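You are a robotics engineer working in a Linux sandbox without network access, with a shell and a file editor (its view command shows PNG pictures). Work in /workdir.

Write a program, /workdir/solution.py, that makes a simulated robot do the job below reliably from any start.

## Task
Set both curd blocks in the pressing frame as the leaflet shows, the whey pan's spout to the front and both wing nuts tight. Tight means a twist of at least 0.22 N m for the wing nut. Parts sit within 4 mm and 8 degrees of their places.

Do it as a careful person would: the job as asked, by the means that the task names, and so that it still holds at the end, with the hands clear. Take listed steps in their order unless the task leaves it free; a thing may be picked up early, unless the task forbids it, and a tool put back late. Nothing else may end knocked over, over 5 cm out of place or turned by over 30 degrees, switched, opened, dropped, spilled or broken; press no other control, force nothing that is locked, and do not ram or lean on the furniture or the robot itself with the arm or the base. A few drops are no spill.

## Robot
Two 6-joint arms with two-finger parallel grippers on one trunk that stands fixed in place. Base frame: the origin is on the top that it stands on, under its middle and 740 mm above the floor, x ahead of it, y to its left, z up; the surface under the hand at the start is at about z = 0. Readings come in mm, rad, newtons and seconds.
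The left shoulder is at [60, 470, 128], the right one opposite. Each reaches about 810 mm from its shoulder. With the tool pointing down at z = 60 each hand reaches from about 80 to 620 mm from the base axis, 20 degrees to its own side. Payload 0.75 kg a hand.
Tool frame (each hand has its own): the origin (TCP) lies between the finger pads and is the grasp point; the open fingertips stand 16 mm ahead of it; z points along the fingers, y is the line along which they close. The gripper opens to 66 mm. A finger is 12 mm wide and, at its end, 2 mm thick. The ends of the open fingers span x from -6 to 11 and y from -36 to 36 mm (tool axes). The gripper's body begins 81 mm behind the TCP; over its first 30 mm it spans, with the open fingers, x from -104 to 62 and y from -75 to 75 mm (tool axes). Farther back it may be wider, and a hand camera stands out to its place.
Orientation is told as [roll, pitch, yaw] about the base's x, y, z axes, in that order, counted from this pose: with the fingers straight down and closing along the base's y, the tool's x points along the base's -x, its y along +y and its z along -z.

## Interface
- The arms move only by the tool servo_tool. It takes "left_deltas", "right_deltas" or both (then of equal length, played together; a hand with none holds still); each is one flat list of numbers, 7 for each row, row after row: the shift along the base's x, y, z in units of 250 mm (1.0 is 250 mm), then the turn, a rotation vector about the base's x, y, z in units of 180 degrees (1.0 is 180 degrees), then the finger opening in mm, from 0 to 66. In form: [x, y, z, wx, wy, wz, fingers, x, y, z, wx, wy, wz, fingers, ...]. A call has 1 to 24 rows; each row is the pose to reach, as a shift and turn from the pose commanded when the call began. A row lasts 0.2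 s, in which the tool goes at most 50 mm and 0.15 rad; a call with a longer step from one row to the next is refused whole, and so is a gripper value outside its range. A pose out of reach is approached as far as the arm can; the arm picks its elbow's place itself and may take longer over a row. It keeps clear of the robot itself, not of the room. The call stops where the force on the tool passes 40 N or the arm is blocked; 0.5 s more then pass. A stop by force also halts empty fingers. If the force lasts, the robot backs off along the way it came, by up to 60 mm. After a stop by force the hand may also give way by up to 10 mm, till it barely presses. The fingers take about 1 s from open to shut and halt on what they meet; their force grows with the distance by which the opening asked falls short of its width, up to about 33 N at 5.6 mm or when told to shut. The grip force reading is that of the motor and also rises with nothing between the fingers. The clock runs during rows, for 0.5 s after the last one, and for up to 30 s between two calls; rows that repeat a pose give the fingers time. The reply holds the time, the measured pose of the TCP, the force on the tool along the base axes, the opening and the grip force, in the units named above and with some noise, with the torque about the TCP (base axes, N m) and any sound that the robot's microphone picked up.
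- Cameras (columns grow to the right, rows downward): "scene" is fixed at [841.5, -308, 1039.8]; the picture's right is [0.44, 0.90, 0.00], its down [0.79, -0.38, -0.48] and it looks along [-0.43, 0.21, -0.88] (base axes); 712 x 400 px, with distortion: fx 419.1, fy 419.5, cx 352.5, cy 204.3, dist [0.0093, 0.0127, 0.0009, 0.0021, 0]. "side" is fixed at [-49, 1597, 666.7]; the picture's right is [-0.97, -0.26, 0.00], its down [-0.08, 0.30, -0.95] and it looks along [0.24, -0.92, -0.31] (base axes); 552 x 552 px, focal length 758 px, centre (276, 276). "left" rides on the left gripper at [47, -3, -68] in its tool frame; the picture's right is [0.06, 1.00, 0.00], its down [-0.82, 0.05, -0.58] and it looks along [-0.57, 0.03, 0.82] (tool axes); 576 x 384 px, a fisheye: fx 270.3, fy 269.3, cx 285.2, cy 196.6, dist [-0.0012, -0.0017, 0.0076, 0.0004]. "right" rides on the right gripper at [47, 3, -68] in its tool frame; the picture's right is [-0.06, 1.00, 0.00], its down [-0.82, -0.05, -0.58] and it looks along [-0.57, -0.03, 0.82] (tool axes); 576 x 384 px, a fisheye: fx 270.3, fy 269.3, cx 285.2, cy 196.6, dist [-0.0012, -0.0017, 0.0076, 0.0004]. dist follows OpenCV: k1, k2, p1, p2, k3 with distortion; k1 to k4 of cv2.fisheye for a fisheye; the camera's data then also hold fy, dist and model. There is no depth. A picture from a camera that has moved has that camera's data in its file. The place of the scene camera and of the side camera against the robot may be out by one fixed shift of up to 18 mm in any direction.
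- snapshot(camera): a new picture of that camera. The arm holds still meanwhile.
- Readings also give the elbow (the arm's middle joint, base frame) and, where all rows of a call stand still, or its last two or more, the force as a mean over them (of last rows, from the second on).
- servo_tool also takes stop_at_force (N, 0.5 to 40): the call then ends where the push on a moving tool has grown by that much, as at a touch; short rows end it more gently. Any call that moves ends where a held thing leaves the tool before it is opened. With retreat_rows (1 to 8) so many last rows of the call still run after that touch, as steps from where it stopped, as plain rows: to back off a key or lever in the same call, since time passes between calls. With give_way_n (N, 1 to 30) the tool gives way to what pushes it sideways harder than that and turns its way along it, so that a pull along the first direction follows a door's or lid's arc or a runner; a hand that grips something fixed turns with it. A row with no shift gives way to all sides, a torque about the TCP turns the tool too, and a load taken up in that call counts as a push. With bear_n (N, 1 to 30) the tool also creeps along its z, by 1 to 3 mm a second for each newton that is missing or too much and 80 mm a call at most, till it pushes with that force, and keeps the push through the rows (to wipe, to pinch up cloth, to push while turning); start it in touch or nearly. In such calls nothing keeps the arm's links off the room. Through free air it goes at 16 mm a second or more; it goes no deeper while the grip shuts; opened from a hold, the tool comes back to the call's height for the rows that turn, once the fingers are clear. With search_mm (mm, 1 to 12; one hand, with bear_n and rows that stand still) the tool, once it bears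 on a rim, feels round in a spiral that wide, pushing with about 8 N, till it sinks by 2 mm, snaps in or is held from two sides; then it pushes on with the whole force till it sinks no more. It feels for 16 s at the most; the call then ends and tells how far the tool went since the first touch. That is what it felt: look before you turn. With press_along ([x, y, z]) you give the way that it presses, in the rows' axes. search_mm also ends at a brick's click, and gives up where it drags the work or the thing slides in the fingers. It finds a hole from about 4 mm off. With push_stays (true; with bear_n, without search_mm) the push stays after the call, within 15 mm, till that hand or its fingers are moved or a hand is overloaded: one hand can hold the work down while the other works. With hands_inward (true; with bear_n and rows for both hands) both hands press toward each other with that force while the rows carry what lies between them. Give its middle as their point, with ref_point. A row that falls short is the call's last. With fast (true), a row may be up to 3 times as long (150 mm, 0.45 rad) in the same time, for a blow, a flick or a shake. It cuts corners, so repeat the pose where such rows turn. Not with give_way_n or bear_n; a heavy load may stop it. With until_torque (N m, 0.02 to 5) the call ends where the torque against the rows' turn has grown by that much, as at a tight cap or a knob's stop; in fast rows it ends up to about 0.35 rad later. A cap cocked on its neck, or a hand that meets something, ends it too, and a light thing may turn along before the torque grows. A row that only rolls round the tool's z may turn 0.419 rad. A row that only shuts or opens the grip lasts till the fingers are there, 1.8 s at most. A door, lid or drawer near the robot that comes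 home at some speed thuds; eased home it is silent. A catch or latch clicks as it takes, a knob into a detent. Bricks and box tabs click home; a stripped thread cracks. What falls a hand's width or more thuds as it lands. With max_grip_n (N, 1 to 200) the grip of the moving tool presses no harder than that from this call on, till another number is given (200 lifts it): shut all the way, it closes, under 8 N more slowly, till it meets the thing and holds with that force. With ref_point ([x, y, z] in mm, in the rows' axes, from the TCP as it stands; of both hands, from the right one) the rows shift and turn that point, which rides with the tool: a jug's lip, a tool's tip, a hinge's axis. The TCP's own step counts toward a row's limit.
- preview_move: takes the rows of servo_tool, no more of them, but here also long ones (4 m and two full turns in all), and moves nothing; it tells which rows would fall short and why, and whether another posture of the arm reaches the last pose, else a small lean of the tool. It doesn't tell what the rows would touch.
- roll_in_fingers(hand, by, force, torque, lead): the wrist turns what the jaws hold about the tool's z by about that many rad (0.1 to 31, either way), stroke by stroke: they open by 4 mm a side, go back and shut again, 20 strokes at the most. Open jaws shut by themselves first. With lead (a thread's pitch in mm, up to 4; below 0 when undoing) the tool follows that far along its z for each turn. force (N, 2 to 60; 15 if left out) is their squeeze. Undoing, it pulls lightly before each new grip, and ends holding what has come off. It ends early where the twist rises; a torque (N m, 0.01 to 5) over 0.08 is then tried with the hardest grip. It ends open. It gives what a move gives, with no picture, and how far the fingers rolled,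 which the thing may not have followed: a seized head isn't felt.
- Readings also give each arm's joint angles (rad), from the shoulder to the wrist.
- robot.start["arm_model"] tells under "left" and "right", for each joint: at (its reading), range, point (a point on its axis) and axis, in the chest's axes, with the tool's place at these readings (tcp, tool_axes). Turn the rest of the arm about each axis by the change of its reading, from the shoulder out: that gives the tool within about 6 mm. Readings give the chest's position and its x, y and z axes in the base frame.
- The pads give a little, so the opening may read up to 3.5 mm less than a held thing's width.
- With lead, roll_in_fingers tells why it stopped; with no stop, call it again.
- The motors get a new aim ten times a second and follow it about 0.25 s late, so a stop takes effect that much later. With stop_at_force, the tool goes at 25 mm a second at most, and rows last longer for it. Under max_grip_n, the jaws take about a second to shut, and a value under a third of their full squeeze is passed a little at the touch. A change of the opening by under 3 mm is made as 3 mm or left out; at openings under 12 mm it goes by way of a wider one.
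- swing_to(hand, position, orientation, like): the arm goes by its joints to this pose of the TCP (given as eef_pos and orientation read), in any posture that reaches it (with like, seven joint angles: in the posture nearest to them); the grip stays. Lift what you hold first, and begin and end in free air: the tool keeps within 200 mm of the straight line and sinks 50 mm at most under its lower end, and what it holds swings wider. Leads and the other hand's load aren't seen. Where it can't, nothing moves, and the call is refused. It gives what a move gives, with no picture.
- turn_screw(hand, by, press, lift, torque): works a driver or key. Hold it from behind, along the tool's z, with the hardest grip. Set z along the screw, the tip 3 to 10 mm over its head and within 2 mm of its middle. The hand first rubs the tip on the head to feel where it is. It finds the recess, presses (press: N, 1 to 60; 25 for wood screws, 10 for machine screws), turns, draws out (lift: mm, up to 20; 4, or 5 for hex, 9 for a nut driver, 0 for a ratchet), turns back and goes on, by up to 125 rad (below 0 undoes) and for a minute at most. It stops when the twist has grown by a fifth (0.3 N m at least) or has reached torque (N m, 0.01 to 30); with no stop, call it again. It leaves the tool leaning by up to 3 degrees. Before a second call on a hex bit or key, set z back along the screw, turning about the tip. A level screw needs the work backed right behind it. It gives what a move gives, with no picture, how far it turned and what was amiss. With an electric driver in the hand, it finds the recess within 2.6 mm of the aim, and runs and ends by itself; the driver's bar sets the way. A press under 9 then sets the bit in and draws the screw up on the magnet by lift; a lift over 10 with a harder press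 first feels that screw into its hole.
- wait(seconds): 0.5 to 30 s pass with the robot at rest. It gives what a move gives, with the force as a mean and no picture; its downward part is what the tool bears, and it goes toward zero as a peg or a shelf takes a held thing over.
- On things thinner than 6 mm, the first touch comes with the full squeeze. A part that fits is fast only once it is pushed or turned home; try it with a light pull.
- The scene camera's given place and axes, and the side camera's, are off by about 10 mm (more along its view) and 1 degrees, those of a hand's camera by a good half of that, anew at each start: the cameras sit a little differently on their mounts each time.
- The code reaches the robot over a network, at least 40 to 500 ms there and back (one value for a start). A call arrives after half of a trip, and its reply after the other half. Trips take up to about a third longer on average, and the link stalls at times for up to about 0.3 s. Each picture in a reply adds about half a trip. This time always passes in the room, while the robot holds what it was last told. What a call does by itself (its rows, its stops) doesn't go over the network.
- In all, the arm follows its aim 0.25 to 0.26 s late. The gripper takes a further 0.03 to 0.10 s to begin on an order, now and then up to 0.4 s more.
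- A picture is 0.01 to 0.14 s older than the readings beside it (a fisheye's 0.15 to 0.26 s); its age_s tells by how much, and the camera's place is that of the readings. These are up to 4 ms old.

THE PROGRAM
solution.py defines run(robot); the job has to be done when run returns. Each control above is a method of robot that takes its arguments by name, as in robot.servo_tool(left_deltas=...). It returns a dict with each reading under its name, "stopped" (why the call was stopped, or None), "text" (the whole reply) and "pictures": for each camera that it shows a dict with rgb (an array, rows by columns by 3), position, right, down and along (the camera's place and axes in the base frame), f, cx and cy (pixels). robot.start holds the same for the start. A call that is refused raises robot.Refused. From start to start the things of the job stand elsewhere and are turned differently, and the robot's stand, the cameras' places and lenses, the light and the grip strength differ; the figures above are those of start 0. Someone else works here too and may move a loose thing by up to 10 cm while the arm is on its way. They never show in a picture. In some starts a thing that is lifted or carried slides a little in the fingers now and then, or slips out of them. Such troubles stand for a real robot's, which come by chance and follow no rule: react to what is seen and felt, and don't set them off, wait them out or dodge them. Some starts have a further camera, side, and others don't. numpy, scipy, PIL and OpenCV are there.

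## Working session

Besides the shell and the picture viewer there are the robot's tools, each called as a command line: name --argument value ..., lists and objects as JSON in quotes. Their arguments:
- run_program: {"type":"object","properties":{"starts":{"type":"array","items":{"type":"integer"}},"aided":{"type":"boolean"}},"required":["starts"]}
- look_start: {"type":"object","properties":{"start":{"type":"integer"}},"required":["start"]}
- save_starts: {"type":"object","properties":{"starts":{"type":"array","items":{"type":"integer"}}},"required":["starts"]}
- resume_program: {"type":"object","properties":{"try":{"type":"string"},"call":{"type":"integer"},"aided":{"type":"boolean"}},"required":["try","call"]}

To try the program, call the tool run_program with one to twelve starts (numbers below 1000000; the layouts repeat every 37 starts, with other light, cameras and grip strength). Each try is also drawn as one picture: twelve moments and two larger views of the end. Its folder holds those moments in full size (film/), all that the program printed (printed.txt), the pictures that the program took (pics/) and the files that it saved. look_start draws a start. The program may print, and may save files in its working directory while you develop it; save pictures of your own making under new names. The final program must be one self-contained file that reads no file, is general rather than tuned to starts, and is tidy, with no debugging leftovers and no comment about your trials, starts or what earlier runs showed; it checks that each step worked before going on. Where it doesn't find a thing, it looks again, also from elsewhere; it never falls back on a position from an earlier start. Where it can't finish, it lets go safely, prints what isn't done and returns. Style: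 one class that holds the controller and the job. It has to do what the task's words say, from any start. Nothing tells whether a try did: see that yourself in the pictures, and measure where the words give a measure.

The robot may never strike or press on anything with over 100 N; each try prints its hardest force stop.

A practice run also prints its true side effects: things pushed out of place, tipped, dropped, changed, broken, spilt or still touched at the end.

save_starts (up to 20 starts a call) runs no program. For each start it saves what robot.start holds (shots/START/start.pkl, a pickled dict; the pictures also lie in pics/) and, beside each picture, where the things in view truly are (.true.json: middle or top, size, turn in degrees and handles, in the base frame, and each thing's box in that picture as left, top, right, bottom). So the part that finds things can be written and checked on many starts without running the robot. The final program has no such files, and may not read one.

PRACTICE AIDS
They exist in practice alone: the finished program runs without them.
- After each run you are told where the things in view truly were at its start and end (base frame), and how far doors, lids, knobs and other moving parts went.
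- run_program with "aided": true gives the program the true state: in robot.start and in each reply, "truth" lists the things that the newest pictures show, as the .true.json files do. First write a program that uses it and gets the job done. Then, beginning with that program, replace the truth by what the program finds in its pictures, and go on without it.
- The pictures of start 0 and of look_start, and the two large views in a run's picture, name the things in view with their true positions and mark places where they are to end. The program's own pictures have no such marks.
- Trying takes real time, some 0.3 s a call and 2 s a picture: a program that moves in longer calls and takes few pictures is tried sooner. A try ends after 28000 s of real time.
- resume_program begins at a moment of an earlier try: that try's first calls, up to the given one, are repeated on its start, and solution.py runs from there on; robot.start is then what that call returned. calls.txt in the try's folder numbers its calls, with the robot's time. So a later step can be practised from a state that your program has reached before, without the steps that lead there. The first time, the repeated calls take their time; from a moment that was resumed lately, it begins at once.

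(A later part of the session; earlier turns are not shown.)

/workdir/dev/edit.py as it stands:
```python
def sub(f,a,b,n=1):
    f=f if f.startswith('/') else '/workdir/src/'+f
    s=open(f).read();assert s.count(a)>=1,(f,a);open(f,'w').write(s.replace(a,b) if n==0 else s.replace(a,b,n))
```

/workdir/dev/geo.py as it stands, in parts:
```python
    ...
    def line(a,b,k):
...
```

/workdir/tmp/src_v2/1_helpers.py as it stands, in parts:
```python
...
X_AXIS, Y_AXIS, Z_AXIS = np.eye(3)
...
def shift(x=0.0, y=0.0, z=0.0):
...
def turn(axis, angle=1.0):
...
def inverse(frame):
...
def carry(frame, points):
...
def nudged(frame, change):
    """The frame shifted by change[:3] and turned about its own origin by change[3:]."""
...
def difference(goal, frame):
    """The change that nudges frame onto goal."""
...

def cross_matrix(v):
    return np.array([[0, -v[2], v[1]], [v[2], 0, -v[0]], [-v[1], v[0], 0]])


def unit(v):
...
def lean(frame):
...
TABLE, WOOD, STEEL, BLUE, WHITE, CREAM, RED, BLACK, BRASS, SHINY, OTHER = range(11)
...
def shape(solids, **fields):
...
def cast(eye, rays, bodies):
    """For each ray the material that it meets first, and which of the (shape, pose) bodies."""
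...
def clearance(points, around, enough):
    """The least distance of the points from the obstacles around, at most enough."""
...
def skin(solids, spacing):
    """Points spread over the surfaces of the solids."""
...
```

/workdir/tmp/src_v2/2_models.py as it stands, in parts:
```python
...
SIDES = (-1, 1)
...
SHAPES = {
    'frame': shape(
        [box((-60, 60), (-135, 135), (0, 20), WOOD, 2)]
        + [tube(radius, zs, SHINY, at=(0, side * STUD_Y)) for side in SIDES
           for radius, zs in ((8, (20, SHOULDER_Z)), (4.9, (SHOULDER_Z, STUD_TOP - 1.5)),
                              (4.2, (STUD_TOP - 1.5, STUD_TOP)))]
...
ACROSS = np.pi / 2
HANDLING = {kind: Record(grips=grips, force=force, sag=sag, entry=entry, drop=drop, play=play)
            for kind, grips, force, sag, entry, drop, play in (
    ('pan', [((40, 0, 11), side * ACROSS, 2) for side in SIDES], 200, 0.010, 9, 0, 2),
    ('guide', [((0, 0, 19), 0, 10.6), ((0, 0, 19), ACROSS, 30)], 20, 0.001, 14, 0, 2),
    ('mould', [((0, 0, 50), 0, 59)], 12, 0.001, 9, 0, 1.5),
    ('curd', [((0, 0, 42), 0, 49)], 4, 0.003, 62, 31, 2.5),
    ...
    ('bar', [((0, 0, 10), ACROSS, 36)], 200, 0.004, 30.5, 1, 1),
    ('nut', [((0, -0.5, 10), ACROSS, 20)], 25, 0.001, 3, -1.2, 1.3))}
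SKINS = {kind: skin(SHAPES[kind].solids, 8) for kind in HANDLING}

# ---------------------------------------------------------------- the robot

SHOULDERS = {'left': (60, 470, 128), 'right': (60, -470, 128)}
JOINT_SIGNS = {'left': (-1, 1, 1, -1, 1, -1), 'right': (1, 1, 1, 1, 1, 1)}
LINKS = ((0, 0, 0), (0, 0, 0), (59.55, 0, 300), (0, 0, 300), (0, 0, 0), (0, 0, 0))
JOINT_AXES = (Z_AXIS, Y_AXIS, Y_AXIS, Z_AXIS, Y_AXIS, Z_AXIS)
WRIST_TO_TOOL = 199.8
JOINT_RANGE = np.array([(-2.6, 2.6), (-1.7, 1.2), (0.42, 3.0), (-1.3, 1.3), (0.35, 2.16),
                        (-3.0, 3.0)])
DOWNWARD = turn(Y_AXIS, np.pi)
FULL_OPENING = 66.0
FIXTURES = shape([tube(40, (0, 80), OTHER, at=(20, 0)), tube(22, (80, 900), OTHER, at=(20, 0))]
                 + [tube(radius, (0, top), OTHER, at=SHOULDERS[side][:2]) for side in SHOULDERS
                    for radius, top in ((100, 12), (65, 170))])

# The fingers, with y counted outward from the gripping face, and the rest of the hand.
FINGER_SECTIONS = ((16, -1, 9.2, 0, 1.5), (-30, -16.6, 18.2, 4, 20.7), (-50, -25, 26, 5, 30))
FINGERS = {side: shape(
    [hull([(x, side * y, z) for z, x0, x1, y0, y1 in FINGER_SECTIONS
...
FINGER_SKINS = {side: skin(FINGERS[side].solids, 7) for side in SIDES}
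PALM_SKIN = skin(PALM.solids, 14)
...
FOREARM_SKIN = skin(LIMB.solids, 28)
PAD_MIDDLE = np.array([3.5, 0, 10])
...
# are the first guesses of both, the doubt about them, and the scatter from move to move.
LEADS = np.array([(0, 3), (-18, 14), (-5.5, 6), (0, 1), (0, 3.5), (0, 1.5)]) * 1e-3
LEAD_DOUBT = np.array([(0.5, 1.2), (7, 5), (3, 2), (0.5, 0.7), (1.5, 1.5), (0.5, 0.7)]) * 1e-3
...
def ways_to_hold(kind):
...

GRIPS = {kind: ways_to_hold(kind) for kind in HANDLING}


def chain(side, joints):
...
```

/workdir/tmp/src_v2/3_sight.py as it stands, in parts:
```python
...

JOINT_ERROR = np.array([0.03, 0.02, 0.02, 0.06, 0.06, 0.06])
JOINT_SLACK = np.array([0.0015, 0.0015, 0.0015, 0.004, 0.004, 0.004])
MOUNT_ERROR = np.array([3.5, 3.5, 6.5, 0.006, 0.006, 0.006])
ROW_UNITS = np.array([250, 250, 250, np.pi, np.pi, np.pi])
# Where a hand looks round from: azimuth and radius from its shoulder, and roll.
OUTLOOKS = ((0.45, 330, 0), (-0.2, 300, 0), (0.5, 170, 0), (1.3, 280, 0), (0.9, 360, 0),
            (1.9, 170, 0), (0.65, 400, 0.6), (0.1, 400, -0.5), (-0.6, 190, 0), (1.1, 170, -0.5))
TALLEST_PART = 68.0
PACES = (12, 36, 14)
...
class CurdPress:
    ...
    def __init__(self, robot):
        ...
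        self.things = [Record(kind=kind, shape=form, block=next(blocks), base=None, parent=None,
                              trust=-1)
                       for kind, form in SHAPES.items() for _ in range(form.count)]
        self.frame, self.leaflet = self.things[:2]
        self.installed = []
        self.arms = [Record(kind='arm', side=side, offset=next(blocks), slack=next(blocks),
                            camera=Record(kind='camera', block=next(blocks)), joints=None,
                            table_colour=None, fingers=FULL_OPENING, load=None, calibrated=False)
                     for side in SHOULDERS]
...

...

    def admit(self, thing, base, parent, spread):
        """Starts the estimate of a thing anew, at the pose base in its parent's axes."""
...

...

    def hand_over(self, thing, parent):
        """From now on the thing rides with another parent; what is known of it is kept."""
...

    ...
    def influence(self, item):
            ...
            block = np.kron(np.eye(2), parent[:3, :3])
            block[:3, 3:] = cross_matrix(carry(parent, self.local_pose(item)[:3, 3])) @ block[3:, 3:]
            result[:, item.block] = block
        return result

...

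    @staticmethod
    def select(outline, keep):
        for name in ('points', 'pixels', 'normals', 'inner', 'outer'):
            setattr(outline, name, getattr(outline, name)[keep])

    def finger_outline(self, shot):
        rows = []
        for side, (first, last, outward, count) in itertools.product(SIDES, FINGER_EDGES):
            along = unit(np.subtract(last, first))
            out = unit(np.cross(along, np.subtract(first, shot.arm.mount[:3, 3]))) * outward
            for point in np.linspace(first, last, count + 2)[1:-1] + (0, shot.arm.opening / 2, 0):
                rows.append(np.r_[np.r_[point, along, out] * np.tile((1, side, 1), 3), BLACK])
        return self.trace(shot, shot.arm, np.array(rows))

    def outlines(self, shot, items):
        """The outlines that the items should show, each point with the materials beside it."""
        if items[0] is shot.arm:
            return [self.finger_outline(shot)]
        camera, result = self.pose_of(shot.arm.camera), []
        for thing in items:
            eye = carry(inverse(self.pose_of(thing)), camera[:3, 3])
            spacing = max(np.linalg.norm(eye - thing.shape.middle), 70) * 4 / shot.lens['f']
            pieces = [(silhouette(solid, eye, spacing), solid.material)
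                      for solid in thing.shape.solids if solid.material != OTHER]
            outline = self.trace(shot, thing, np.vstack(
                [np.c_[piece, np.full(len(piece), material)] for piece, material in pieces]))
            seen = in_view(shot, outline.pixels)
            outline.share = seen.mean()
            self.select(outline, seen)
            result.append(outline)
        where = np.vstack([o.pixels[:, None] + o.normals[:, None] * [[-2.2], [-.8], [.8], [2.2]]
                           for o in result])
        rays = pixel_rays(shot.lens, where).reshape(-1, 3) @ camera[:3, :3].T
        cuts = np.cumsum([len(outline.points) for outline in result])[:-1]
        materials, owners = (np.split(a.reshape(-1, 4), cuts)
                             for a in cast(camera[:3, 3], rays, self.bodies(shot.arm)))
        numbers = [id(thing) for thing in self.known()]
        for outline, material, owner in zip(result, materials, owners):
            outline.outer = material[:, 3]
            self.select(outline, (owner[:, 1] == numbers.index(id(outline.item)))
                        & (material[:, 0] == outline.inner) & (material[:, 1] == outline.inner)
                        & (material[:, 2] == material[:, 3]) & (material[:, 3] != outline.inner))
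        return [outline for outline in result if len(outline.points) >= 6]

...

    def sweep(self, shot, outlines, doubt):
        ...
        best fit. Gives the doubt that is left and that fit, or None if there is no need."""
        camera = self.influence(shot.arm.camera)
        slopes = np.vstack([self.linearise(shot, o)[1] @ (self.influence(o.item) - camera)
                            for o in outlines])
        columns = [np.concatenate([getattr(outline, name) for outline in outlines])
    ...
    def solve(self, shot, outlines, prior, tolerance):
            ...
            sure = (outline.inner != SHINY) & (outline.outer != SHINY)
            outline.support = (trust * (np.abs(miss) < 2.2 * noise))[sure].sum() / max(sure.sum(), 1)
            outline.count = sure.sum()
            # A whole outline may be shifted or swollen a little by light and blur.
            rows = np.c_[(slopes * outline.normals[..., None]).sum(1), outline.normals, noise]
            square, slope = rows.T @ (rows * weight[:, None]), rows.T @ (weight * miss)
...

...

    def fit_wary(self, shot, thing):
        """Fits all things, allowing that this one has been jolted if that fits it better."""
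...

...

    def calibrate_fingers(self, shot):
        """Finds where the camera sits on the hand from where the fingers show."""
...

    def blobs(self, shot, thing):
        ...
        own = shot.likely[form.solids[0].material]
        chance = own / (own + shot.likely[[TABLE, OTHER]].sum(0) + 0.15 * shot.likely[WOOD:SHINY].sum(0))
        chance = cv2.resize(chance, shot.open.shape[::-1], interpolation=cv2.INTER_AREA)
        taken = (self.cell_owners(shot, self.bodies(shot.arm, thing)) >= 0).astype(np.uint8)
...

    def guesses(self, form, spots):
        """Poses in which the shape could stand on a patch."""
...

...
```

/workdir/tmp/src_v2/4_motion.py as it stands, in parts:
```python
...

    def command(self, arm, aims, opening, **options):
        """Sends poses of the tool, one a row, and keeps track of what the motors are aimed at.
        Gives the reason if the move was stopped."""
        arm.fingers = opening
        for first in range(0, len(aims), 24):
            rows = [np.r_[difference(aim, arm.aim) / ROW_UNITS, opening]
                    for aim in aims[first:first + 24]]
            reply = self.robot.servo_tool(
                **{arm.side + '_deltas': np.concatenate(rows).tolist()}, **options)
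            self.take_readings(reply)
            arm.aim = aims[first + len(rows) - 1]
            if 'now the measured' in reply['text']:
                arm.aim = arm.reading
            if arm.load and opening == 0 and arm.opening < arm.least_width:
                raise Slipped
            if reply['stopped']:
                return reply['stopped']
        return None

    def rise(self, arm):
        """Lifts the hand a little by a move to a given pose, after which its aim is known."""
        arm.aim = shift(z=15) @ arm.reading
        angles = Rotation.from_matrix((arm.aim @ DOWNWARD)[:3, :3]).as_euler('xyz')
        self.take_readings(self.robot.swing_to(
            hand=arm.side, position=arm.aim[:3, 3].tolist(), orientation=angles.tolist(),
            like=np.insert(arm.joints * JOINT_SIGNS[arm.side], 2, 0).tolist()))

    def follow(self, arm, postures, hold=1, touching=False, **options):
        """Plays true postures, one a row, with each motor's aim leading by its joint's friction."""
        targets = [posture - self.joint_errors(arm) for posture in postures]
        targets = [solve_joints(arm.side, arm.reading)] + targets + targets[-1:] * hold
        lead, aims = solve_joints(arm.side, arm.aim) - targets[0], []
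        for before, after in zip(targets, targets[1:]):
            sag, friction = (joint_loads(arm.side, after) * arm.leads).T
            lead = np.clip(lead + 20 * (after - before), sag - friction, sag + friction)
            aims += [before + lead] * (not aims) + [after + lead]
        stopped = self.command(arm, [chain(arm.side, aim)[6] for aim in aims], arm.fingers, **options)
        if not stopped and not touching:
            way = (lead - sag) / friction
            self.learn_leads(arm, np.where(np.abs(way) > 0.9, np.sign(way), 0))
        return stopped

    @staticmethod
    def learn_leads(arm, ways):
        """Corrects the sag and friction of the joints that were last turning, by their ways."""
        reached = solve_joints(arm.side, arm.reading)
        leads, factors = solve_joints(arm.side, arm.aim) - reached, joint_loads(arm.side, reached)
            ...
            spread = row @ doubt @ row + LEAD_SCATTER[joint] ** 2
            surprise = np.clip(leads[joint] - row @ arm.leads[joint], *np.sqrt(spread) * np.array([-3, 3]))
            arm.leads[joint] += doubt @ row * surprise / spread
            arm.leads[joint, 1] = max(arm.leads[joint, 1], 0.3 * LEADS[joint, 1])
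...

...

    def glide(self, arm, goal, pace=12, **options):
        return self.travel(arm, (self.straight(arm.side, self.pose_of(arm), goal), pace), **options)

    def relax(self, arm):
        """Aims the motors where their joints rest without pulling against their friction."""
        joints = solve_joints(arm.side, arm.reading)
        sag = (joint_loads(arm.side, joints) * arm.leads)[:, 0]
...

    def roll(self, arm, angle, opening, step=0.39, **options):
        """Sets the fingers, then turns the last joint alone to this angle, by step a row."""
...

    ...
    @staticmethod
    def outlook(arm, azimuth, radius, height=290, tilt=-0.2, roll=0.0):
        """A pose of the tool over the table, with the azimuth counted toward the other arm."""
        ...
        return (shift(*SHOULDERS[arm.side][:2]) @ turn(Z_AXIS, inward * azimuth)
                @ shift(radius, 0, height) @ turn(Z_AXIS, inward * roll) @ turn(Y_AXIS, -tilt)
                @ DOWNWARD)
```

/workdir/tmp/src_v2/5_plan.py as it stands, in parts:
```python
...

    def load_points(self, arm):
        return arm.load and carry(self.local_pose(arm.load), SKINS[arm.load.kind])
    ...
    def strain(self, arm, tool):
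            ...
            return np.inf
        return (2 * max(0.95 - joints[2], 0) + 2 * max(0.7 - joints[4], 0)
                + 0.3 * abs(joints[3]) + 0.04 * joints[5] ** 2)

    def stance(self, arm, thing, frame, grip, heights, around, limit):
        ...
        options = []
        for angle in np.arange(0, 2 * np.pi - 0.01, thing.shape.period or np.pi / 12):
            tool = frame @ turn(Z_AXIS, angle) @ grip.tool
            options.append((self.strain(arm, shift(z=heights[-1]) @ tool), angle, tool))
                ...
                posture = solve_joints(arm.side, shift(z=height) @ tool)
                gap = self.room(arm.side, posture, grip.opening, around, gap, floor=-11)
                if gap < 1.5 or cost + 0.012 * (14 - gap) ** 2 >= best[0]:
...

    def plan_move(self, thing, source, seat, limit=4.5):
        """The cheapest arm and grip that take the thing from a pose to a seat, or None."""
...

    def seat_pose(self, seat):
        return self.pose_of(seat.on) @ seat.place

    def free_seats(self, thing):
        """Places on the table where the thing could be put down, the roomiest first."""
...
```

```bash
cd /workdir/dev; export OPENBLAS_NUM_THREADS=1; python - <<'E'
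from edit import sub
# ---------------- models
sub('2_models.py',"('nut', [((0, -0.5, 10), ACROSS, 20)], 25, 0.001, 3, -1.2, 1.3))}",
"('nut', [((0, 0, 10), ACROSS + side * np.pi / 8, 18.6) for side in SIDES],\n     25, 0.001, 3, -1.2, 1.3))}")
sub('2_models.py',"""SKINS = {kind: skin(SHAPES[kind].solids, 8) for kind in HANDLING}
""","""SKINS = {kind: skin(SHAPES[kind].solids, 8) for kind in HANDLING}

# For parts that can topple: the angles about their y at which they then rest, and the height
# and the width at which they are gripped along their y to be stood up again.
TOPPLING = {kind: Record(rests=np.radians(rests), height=height, width=width)
            for kind, rests, height, width in (
    ('mould', [90], 33, 59), ('curd', [90], 23, 49), ('follower', [123], 6, 50),
    ('spring', [90], 20, 28), ('pad', [49, 90, 180], 13, 34), ('nut', [100], 19, 49))}


def resting(kind, angle):
    \"\"\"The pose of a part that lies on the table at this angle, its middle over the origin.\"\"\"
    frame = turn(Y_AXIS, angle) @ shift(*-SHAPES[kind].middle)
    return shift(z=-carry(frame, SHAPES[kind].points)[:, 2].min()) @ frame


def toppled(frame):
    return lean(frame) > 0.4

""")
sub('2_models.py',"LEADS = np.array([(0, 3), (-18, 14), (-5.5, 6), (0, 1), (0, 3.5), (0, 1.5)]) * 1e-3",
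"LEADS = np.array([(0, 3), (-19, 16), (-6, 7), (0, 1.7), (0, 3.8), (0, 2)]) * 1e-3")
sub('2_models.py',"""GRIPS = {kind: ways_to_hold(kind) for kind in HANDLING}
""","""def ways_to_right(kind):
    \"\"\"Poses of the tool in the axes of a toppled part, from all round its y.\"\"\"
    width, point = TOPPLING[kind].width, shift(z=TOPPLING[kind].height)
    return [Record(tool=point @ turn(Y_AXIS, tilt) @ DOWNWARD @ shift(*-PAD_MIDDLE - 2 * Z_AXIS),
                   width=width, opening=min(width + 15, FULL_OPENING), tilt=0, cost=0,
                   give=5 * (kind == 'curd')) for tilt in np.radians(np.arange(-180, 180, 9))]


GRIPS = {kind: ways_to_hold(kind) for kind in HANDLING}
RIGHTING_GRIPS = {kind: ways_to_right(kind) for kind in TOPPLING}
""")
# ---------------- sight
f='3_sight.py'
sub(f,"JOINT_ERROR = np.array([0.03, 0.02, 0.02, 0.06, 0.06, 0.06])","JOINT_ERROR = np.array([0.02, 0.01, 0.01, 0.05, 0.04, 0.05])")
sub(f,"MOUNT_ERROR = np.array([3.5, 3.5, 6.5, 0.006, 0.006, 0.006])","MOUNT_ERROR = np.array([3.5, 3.5, 6, 0.008, 0.008, 0.008])")
sub(f,"""OUTLOOKS = ((0.45, 330, 0), (-0.2, 300, 0), (0.5, 170, 0), (1.3, 280, 0), (0.9, 360, 0),
            (1.9, 170, 0), (0.65, 400, 0.6), (0.1, 400, -0.5), (-0.6, 190, 0), (1.1, 170, -0.5))
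""","""OUTLOOKS = ((0.45, 330, 0), (-0.2, 300, 0), (0.5, 170, 0), (1.3, 280, 0), (0.9, 360, 0))
MORE_OUTLOOKS = ((1.9, 170, 0), (0.65, 400, 0.6), (0.1, 400, -0.5), (-0.6, 190, 0),
                 (1.1, 170, -0.5))
""")
sub(f,"""                              trust=-1)
                       for kind, form in SHAPES.items() for _ in range(form.count)]
        self.frame, self.leaflet = self.things[:2]
        self.installed = []
""","""                              trust=-1, fallen=False, votes=0, failures=[])
                       for kind, form in SHAPES.items() for _ in range(form.count)]
        self.frame, self.leaflet, self.pan = self.things[:3]
        self.installed, self.tightened = [], []
""")
sub(f,"table_colour=None, fingers=FULL_OPENING, load=None, calibrated=False)","table_colour=None, fingers=FULL_OPENING, load=None, calibrated=False,\n                            adrift=True)")
sub(f,"""    def admit(self, thing, base, parent, spread):""","""    def loosen_waist(self, arm):
        \"\"\"Allows for an error of the arm's first joint, which would turn all that it has seen.\"\"\"
        way = np.zeros(len(self.state))
        way[arm.offset.start] = JOINT_ERROR[0]
        for thing in self.known():
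            lever = self.pose_of(thing)[:3, 3] - SHOULDERS[arm.side]
            way[thing.block] = np.r_[np.cross(Z_AXIS, lever), Z_AXIS] * JOINT_ERROR[0]
        self.doubt += np.outer(way, way)

    def admit(self, thing, base, parent, spread):""")
sub(f,"""    def hand_over(self, thing, parent):""","""    def drift(self, thing, distance, angle):
        \"\"\"Allows that the thing has slid and turned by about so much on what it rests on.\"\"\"
        turns = thing.shape.period or toppled(thing.base)
        self.loosen(thing, (distance, distance, 0, 0, 0, angle if turns else 0))

    def hand_over(self, thing, parent):""")
sub(f,"""            block[:3, 3:] = cross_matrix(carry(parent, self.local_pose(item)[:3, 3])) @ block[3:, 3:]
""","""            origin = carry(parent, self.local_pose(item)[:3, 3])
            block[:3, 3:] = cross_matrix(origin) @ block[3:, 3:]
""")
sub(f,"""                        & (material[:, 2] == material[:, 3]) & (material[:, 3] != outline.inner))
""","""                        & (material[:, 2] == outline.outer) & (outline.outer != outline.inner)
                        & ~np.isin([outline.inner, outline.outer], (WHITE, CREAM)).all(0))
""")
sub(f,"""        camera = self.influence(shot.arm.camera)
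        slopes = np.vstack([self.linearise(shot, o)[1]""","""        camera = self.influence(shot.arm.camera)
        outlines = [outline for outline in outlines if outline.item is not self.leaflet] or outlines
        slopes = np.vstack([self.linearise(shot, o)[1]""")
sub(f,"""            outline.support = (trust * (np.abs(miss) < 2.2 * noise))[sure].sum() / max(sure.sum(), 1)
            outline.count = sure.sum()
""","""            outline.count = sure.sum()
            outline.support = trust[sure & (np.abs(miss) < 2.2 * noise)].sum() / max(sure.sum(), 1)
""")
s=open('/workdir/src/'+f).read()
a=s.index('    def fit_wary(');b=s.index('    def calibrate_fingers(')
s=s[:a]+'''    def fit_best(self, shot, cases, judge, enough):
        """Fits all things for each case, a handicap and a function that prepares the estimate,
        until judge() finds a fit good enough. Keeps the best."""
        best, before = None, (self.state, self.doubt, [thing.base for thing in self.things])

        def restore(state, doubt, bases):
            self.state, self.doubt = state.copy(), doubt.copy()
            for thing, base in zip(self.things, bases):
                thing.base = base

        for handicap, prepare in cases:
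            restore(*before)
            prepare()
            shot.seen = {id(outline.item): outline for outline in self.fit(shot, self.known())}
            score = judge() - handicap
            if best is None or score > best[0]:
                best = score, shot.seen, self.state, self.doubt, [t.base for t in self.things]
            if score > enough:
                break
        shot.seen = best[1]
        restore(*best[2:])

    def look(self, arm, watched=None, elsewhere=None):
        """Takes a picture and updates the estimate; shot.seen tells how well each thing fits.
        A watched thing may have been jolted, or, if the fit is much better, lie at the pose
        elsewhere. Otherwise, where nothing fits, the arm may be other than believed."""
        shot = self.take_picture(arm)
        for thing in self.known():
            if thing.kind in HANDLING:
                self.drift(thing, 0.1, 0.001)
            elif thing is self.leaflet:
                self.loosen(thing, (3, 3, 1, 0.004, 0.004, 0.01))

        def jolt():
            if elsewhere is not None:
                self.admit(watched, elsewhere, watched.parent, np.zeros(6))
            self.loosen(watched, 4 * self.sway(watched))

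        def unsettle():
            self.doubt[arm.offset, arm.offset] += np.diag(JOINT_ERROR / 2) ** 2

        def agreement():
            supports = [o.support for o in shot.seen.values() if o.count > 12 and o.item.trust > 0]
            return np.mean(supports) if len(supports) > 1 else 1.0

        if watched:
            cases = [(0, tuple), (0.08 if elsewhere is None else 0.3, jolt)]
            self.fit_best(shot, cases, lambda: self.support(shot, watched, 0.45), 0.92)
        else:
            self.fit_best(shot, [(0, tuple), (0.25, unsettle)], agreement, 0.5)
        for outline in shot.seen.values():
            thing = outline.item
            if thing.parent is None and outline.count > 12:
                if outline.support > 0.75:
                    thing.trust = min(thing.trust + 1, 3)
                elif outline.support < 0.5 and outline.share > 0.4:
                    thing.trust = max(thing.trust - (2 if outline.share > 0.8 else 1), 0)
        if self.pan.parent is None and self.support(shot, self.pan) > 0.45:
            self.check_spout(shot)
        return shot

    def check_spout(self, shot):
        """Counts votes on which side of the pan shows its spout, and turns its model to suit."""
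        pan, camera = self.pan, self.pose_of(shot.arm.camera)
        marks = np.array([(side * x, y, 2) for side in SIDES for x in (58, 64, 70) for y in (-4, 4)])
        points = carry(self.pose_of(pan), marks)
        pixels = project(shot.lens, carry(inverse(camera), points))
        clear = cast(camera[:3, 3], unit(points - camera[:3, 3]), self.bodies(shot.arm, pan))[1] < 0
        votes = -np.sign(marks[:, 0]) * contrast(shot, STEEL, TABLE, pixels)
        pan.votes += votes[clear & in_view(shot, pixels)].sum()
        if pan.votes < -3:
            pan.base, pan.votes = pan.base @ turn(Z_AXIS, np.pi), -pan.votes

'''+s[b:]
a=s.index('    def guesses(')
s=s[:a]+'''    @staticmethod
    def guesses(thing, spots, rest):
        """Poses in which the thing could lie on a patch, toppled by the angle rest."""
        form, centred = thing.shape, shift(*-thing.shape.middle[:2])
        if rest:
            yaws, centred = np.arange(12 if rest < 3 else 1) * np.pi / 6, resting(thing.kind, rest)
        elif thing.kind == 'leaflet':
            yaws = [-0.3, 0, 0.3]
        elif form.size < 50 or not form.period:
            yaws = np.arange(0, form.period or 0.1, np.pi / 6)
        else:
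            axis = np.linalg.eigh(np.cov(spots.T))[1][:, 0]
            yaws = np.arctan2(axis[1], axis[0]) + np.arange(0, form.period, np.pi / 2)
        return [shift(*spots.mean(0)) @ turn(Z_AXIS, yaw) @ centred for yaw in yaws]

    def try_patch(self, shot, thing, spots):
        """Takes the thing to lie on the patch if its outline fits there better than before."""
        state, doubt, before = self.state.copy(), self.doubt.copy(), (thing.base, thing.parent)
        width, starts = max(0.25 * thing.shape.size, 0.5 * spots.std(0).max()), []

        def suppose(guess):
            self.state, self.doubt = state.copy(), doubt.copy()
            self.admit(thing, guess, None, (0, 0, 0.1, 0.002, 0.002, 0))
            self.drift(thing, width, 0.15)

        for rest in [0, *(TOPPLING[thing.kind].rests if thing.fallen else ())]:
            ranking = []
            for guess in self.guesses(thing, spots, rest):
                suppose(guess)
                outlines = self.outlines(shot, [thing])
                swept = self.sweep(shot, outlines, self.doubt) if outlines else None
                if swept is not None and swept[1] > 0.2:
                    ranking.append((swept[1], self.pose_of(thing)))
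            starts += [guess for _, guess in sorted(ranking, key=lambda entry: -entry[0])[:3]]
        best, least = None, max(0.72, self.support(shot, thing) + (0.04 if thing.fallen else 0.15))
        share, count = (0.45, 60) if thing.kind in ('frame', 'leaflet') else (0.7, 12)
        for guess in starts:
            suppose(guess)
            for outline in self.fit(shot, [thing]):
                if outline.share > share and outline.count > count and outline.support > least:
                    best, least = (outline, self.state, self.doubt, guess), outline.support
        if best is None:
            self.state, self.doubt, (thing.base, thing.parent) = state, doubt, before
            return False
        shot.seen[id(thing)], self.state, self.doubt, thing.base = best
        thing.trust, thing.votes = 1, 0
        return True

    @staticmethod
    def support(shot, thing, unseen=0.0):
        """What share of the thing's outline the picture bears out."""
        return shot.seen[id(thing)].support if id(thing) in shot.seen else unseen

    def discover(self, shot):
        """Seeks in the picture the things whose places are not known or not confirmed."""
        tried = set()
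        for thing in sorted(self.things, key=lambda thing: thing.trust):
            doubted = thing.trust < 2 and self.support(shot, thing) < 0.7
            if thing.fallen and thing.parent is None and id(thing) in shot.seen:
                doubted = self.support(shot, thing) < 0.95
            if doubted and (thing.kind, thing.fallen) not in tried:
                patches = self.blobs(shot, thing)
                if not any(self.try_patch(shot, thing, spots) for spots in patches):
                    tried.add((thing.kind, thing.fallen))
'''
s=s.replace("""        chance = own / (own + shot.likely[[TABLE, OTHER]].sum(0) + 0.15 * shot.likely[WOOD:SHINY].sum(0))
""","""        rivals = shot.likely[[TABLE, OTHER]].sum(0) + 0.15 * shot.likely[WOOD:SHINY].sum(0)
        chance = own / (own + rivals)
""")
s=s.replace("""        if items[0] is shot.arm:
            return [self.finger_outline(shot)]
""","""        if not items or items[0] is shot.arm:
            return [self.finger_outline(shot) for _ in items]
""")
open('/workdir/src/'+f,'w').write(s)
E
python build.py; python - <<'E'
from viz import *
for k in TOPPLING:
    for r in TOPPLING[k].rests:
        P=carry(resting(k,r),SHAPES[k].points);low=P[P[:,2]<.8];print(k,round(np.degrees(r)),'contact x',low[:,0].min().round(1),low[:,0].max().round(1),'grip z',carry(resting(k,r),np.array([0,0,TOPPLING[k].height])))
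print([(np.degrees(g.tilt).round(),g.tool[2,3].round(1)) for g in GRIPS['nut']][:6])
E
```

```text
mould 90 contact x -33.0 33.0 grip z [ 0.   0.  29.5]
curd 90 contact x -21.0 21.0 grip z [ 0.   0.  24.5]
follower 123 contact x -18.6 10.5 grip z [-10.06   0.    24.23]
spring 90 contact x -20.0 20.0 grip z [ 0.  0. 14.]
pad 49 contact x -0.2 10.4 grip z [ 3.02  0.   16.11]
pad 90 contact x -1.0 9.0 grip z [ 4.  0. 17.]
pad 180 contact x -17.0 17.0 grip z [0. 0. 5.]
nut 100 contact x -14.2 -0.6 grip z [6.4  0.   7.91]
[(np.float64(0.0), np.float64(20.0)), (np.float64(0.0), np.float64(20.0)), (np.float64(8.0), np.float64(20.4)), (np.float64(8.0), np.float64(19.4)), (np.float64(8.0), np.float64(20.4)), (np.float64(8.0), np.float64(19.4))]
```

```bash
cd /workdir/dev; export OPENBLAS_NUM_THREADS=1; python - <<'E'
from edit import sub
sub('2_models.py',"""    return [Record(tool=point @ turn(Y_AXIS, tilt) @ DOWNWARD @ shift(*-PAD_MIDDLE - 2 * Z_AXIS),
                   width=width, opening=min(width + 15, FULL_OPENING), tilt=0, cost=0,
                   give=5 * (kind == 'curd')) for tilt in np.radians(np.arange(-180, 180, 9))]
""","""    return [Record(tool=point @ turn(Y_AXIS, tilt) @ DOWNWARD @ shift(*-PAD_MIDDLE - back * Z_AXIS),
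                   width=width, opening=min(width + 15, FULL_OPENING), tilt=0, cost=0.1 * back,
                   give=5 * (kind == 'curd'))
            for back in (0, 2, 5) for tilt in np.radians(np.arange(-180, 180, 9))]
""")
f='4_motion.py';s=open('/workdir/src/'+f).read()
a=s.index('    def command(');b=s.index('    def follow(')
s=s[:a]+'''    def command(self, arm, aims, opening, **options):
        """Sends poses of the tool, one a row, and keeps track of what the motors are aimed at.
        Gives the reason if the move was stopped."""
        arm.fingers = opening
        for first in range(0, len(aims), 24):
            rows = [np.r_[difference(aim, arm.aim) / ROW_UNITS, opening]
                    for aim in aims[first:first + 24]]
            reply = self.robot.servo_tool(
                **{arm.side + '_deltas': np.concatenate(rows).tolist()}, **options)
            self.take_readings(reply)
            arm.aim = aims[first + len(rows) - 1]
            if 'now the measured' in reply['text']:
                arm.aim = arm.reading
            stopped = reply['stopped'] or 'out of reach' in reply['text'] and 'out of reach'
            arm.adrift = arm.adrift or bool(stopped)
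            if arm.load and opening == 0 and (arm.opening < arm.least_width
                                              or 'left the tool' in reply['text']):
                raise Slipped
            if stopped:
                return stopped
        return None

    def relax(self, arm):
        """Aims the motors where their joints rest without pulling against their friction.
        After a stop their aim is not known, and only a move to a given pose settles it."""
        joints = solve_joints(arm.side, arm.reading)
        joints += (joint_loads(arm.side, joints) * arm.leads)[:, 0]
        joints = np.clip(joints, *JOINT_RANGE.T)
        aim = chain(arm.side, joints)[6]
        if not arm.adrift:
            self.command(arm, [aim], arm.fingers)
            return
        angles = Rotation.from_matrix((aim @ DOWNWARD)[:3, :3]).as_euler('xyz')
        try:
            self.take_readings(self.robot.swing_to(
                hand=arm.side, position=aim[:3, 3].tolist(), orientation=angles.tolist(),
                like=np.insert(joints * JOINT_SIGNS[arm.side], 2, 0).tolist()))
            arm.aim, arm.adrift = aim, False
        except self.robot.Refused:
            pass

'''+s[b:]
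a=s.index('    def follow(');b=s.index('    @staticmethod\n    def learn_leads')
s=s[:a]+'''    def follow(self, arm, postures, hold=1, touching=False, **options):
        """Plays true postures, one a row, with each motor's aim leading by its joint's friction."""
        if arm.adrift:
            self.relax(arm)
        targets = [posture - self.joint_errors(arm) for posture in postures]
        targets = [solve_joints(arm.side, arm.reading)] + targets + targets[-1:] * hold
        lead, aims = solve_joints(arm.side, arm.aim) - targets[0], [arm.aim]
        for before, after in zip(targets, targets[1:]):
            sag, friction = (joint_loads(arm.side, after) * arm.leads).T
            lead = np.clip(lead + 20 * (after - before), sag - friction, sag + friction)
            for target in [before] * (len(aims) == 1) + [after]:
                aims += steps_between(aims[-1], chain(arm.side, target + lead)[6], 48, 0.145)
        stopped = self.command(arm, aims[1:], arm.fingers, **options)
        if not stopped and not touching:
            way = (lead - sag) / friction
            self.learn_leads(arm, np.where(np.abs(way) > 0.9, np.sign(way), 0))
        return stopped

'''+s[b:]
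s=s.replace("""            surprise = np.clip(leads[joint] - row @ arm.leads[joint], *np.sqrt(spread) * np.array([-3, 3]))
""","""            bound = 3 * np.sqrt(spread)
            surprise = np.clip(leads[joint] - row @ arm.leads[joint], -bound, bound)
""")
a=s.index('    @staticmethod\n    def straight');b=s.index('    def roll(')
s=s[:a]+'''    def glide(self, arm, goal, pace=12, **options):
        """Moves the tool to a pose along a straight line."""
        tools = steps_between(self.pose_of(arm), goal, 15, 0.08)
        return self.travel(arm, ([solve_joints(arm.side, tool) for tool in tools], pace), **options)

'''+s[b:]
s=s.replace("def outlook(arm, azimuth, radius, height=290, tilt=-0.2, roll=0.0):","def outlook(arm, azimuth, radius, roll, tilt=-0.2):").replace("shift(radius, 0, height)","shift(radius, 0, 290)")
open('/workdir/src/'+f,'w').write(s)
sub('1_helpers.py','''def cross_matrix(v):''','''def steps_between(start, goal, distance, angle):
    """Poses along the straight way from start to goal, at most so far apart."""
    change = difference(goal, start)
    count = int(max(np.linalg.norm(change[:3]) / distance, np.linalg.norm(change[3:]) / angle)) + 1
    return [nudged(start, change * (k + 1) / count) for k in range(count)]


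def cross_matrix(v):''')

f='5_plan.py';s=open('/workdir/src/'+f).read()
a=s.index('    @staticmethod\n    def room');b=s.index('    def load_points')
s=s[:a]+'''    @staticmethod
    def room(side, posture, opening, around, enough, load=None, floor=0.0, factor=1.0):
        """How far the arm, and the points of its load, stay from the obstacles and the floor.
        The distance from the floor counts so many times."""
        links = chain(side, posture)
        fingers = [FINGER_SKINS[s] + (0, s * opening / 2, 0) for s in SIDES]
        groups = [(carry(links[6], np.vstack(fingers + ([] if load is None else [load]))), 0),
                  (carry(links[6], PALM_SKIN), 6), (carry(links[3], FOREARM_SKIN), 20)]
        for points, allowance in groups:
            enough = min(enough, factor * (points[:, 2].min() - floor - allowance))
            enough = clearance(points, around, enough + allowance) - allowance
        return enough

'''+s[b:]
s=s.replace("""        for angle in np.arange(0, 2 * np.pi - 0.01, thing.shape.period or np.pi / 12):
""","""        step = np.pi if toppled(frame) else thing.shape.period or np.pi / 12
        for angle in np.arange(0, 2 * np.pi - 0.01, step):
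""").replace("gap, floor=-11)","gap, factor=4)")
s=s.replace("""        return (2 * max(0.95 - joints[2], 0) + 2 * max(0.7 - joints[4], 0)
                + 0.3 * abs(joints[3]) + 0.04 * joints[5] ** 2)
""","""        return (2 * max(0.95 - joints[2], 0) + 3 * max(0.7 - joints[2], 0)
                + 2 * max(0.7 - joints[4], 0) + 0.3 * abs(joints[3]) + 0.04 * joints[5] ** 2)
""")
a=s.index('    def plan_move');b=s.index('    def seat_pose')
s=s[:a]+'''    def plan_move(self, thing, source, seat, limit=5.0):
        """The cheapest arm and grip that take the thing from a pose to a seat, or None.
        Those that have failed with this thing before cost more."""
        best, target, around = None, self.seat_pose(seat), self.surroundings(thing)
        grips = (RIGHTING_GRIPS if toppled(source) else GRIPS)[thing.kind]
        for grip, arm in itertools.product(grips, self.arms):
            base = grip.cost + sum(0.3 + 0.3 * (failed.grip is grip)
                                   for failed in thing.failures if failed.arm is arm)
            if grip.tilt > seat.tilt:
                continue
            cost, start = self.stance(arm, thing, source, grip, (0, 15, APPROACH), around,
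                                      limit - base)
            if start is not None:
                more, end = self.stance(arm, thing, target, grip, (seat.drop, seat.entry + 15),
                                        around, limit - base - cost)
                if end is not None:
                    limit = base + cost + more
                    best = Record(thing=thing, arm=arm, grip=grip, start=start, end=end,
                                  seat=seat, cost=limit)
        return best

'''+s[b:]
a=s.index('    def free_seats')
s=s[:a]+'''    def free_seats(self, thing, rest=0.0):
        """Places on the table, well apart, where the thing could be put down toppled by the
        angle rest; the roomiest and handiest first."""
        around, places, seats = self.surroundings(thing), [], []
        yaws = np.arange(0, thing.shape.period or 0.1, np.pi / 4)
        for x, y, yaw in itertools.product(range(110, 480, 30), range(-330, 331, 30), yaws):
            place = shift(x, y) @ turn(Z_AXIS, yaw) @ resting(thing.kind, rest)
            gap = clearance(carry(place, SKINS[thing.kind]), around, 55)
            if gap > 22:
                places.append((0.01 * np.hypot(x - 210, 0.7 * y) - 0.03 * gap, place))
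        for _, place in sorted(places, key=lambda entry: entry[0]):
            if all(np.linalg.norm(difference(place, seat.place) * (1, 1, 1, 0, 0, 80)) > 55
                   for seat in seats):
                seats.append(Record(on=None, place=place, entry=0, drop=0, play=8, tilt=1))
                yield seats[-1]

    def plan_relay(self, thing, seat, limit, rest=0.0):
        """A move to a free place from which the thing can be taken on to its seat, or None."""
        best = None
        for number, stop in enumerate(self.free_seats(thing, rest)):
            onward = Record(cost=0) if rest else self.plan_move(thing, stop.place, seat, limit)
            first = onward and self.plan_move(thing, self.pose_of(thing), stop, limit - onward.cost)
            if first:
                best, limit = first, first.cost + onward.cost
            if number > (5 if best else 25):
                break
        return best

    def plan(self, things, seat):
        """The next move toward having one of the things on the seat, or None. A toppled thing
        is stood up on the table, a quarter turn at a time, or first moved as it lies."""
        upright = [thing for thing in things if not toppled(self.pose_of(thing))]
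        plans = [self.plan_move(thing, self.pose_of(thing), seat) for thing in upright]
        best = min(filter(None, plans), key=lambda plan: plan.cost, default=None)
        if best and best.cost < RELAY_COST + 0.6:
            return best
        for thing in upright:
            relay = self.plan_relay(thing, seat, best.cost - RELAY_COST if best else 8.0)
            if relay:
                return relay
        for thing in things:
            angle = lean(self.pose_of(thing))
            if thing.kind in TOPPLING and toppled(self.pose_of(thing)):
                best = (best or self.plan_relay(thing, seat, 6.0, (angle - ACROSS) * (angle > 1.9))
                        or self.plan_relay(thing, seat, 8.0, angle))
        return best
'''
open('/workdir/src/'+f,'w').write(s)
E
```

```text
(no output)
```

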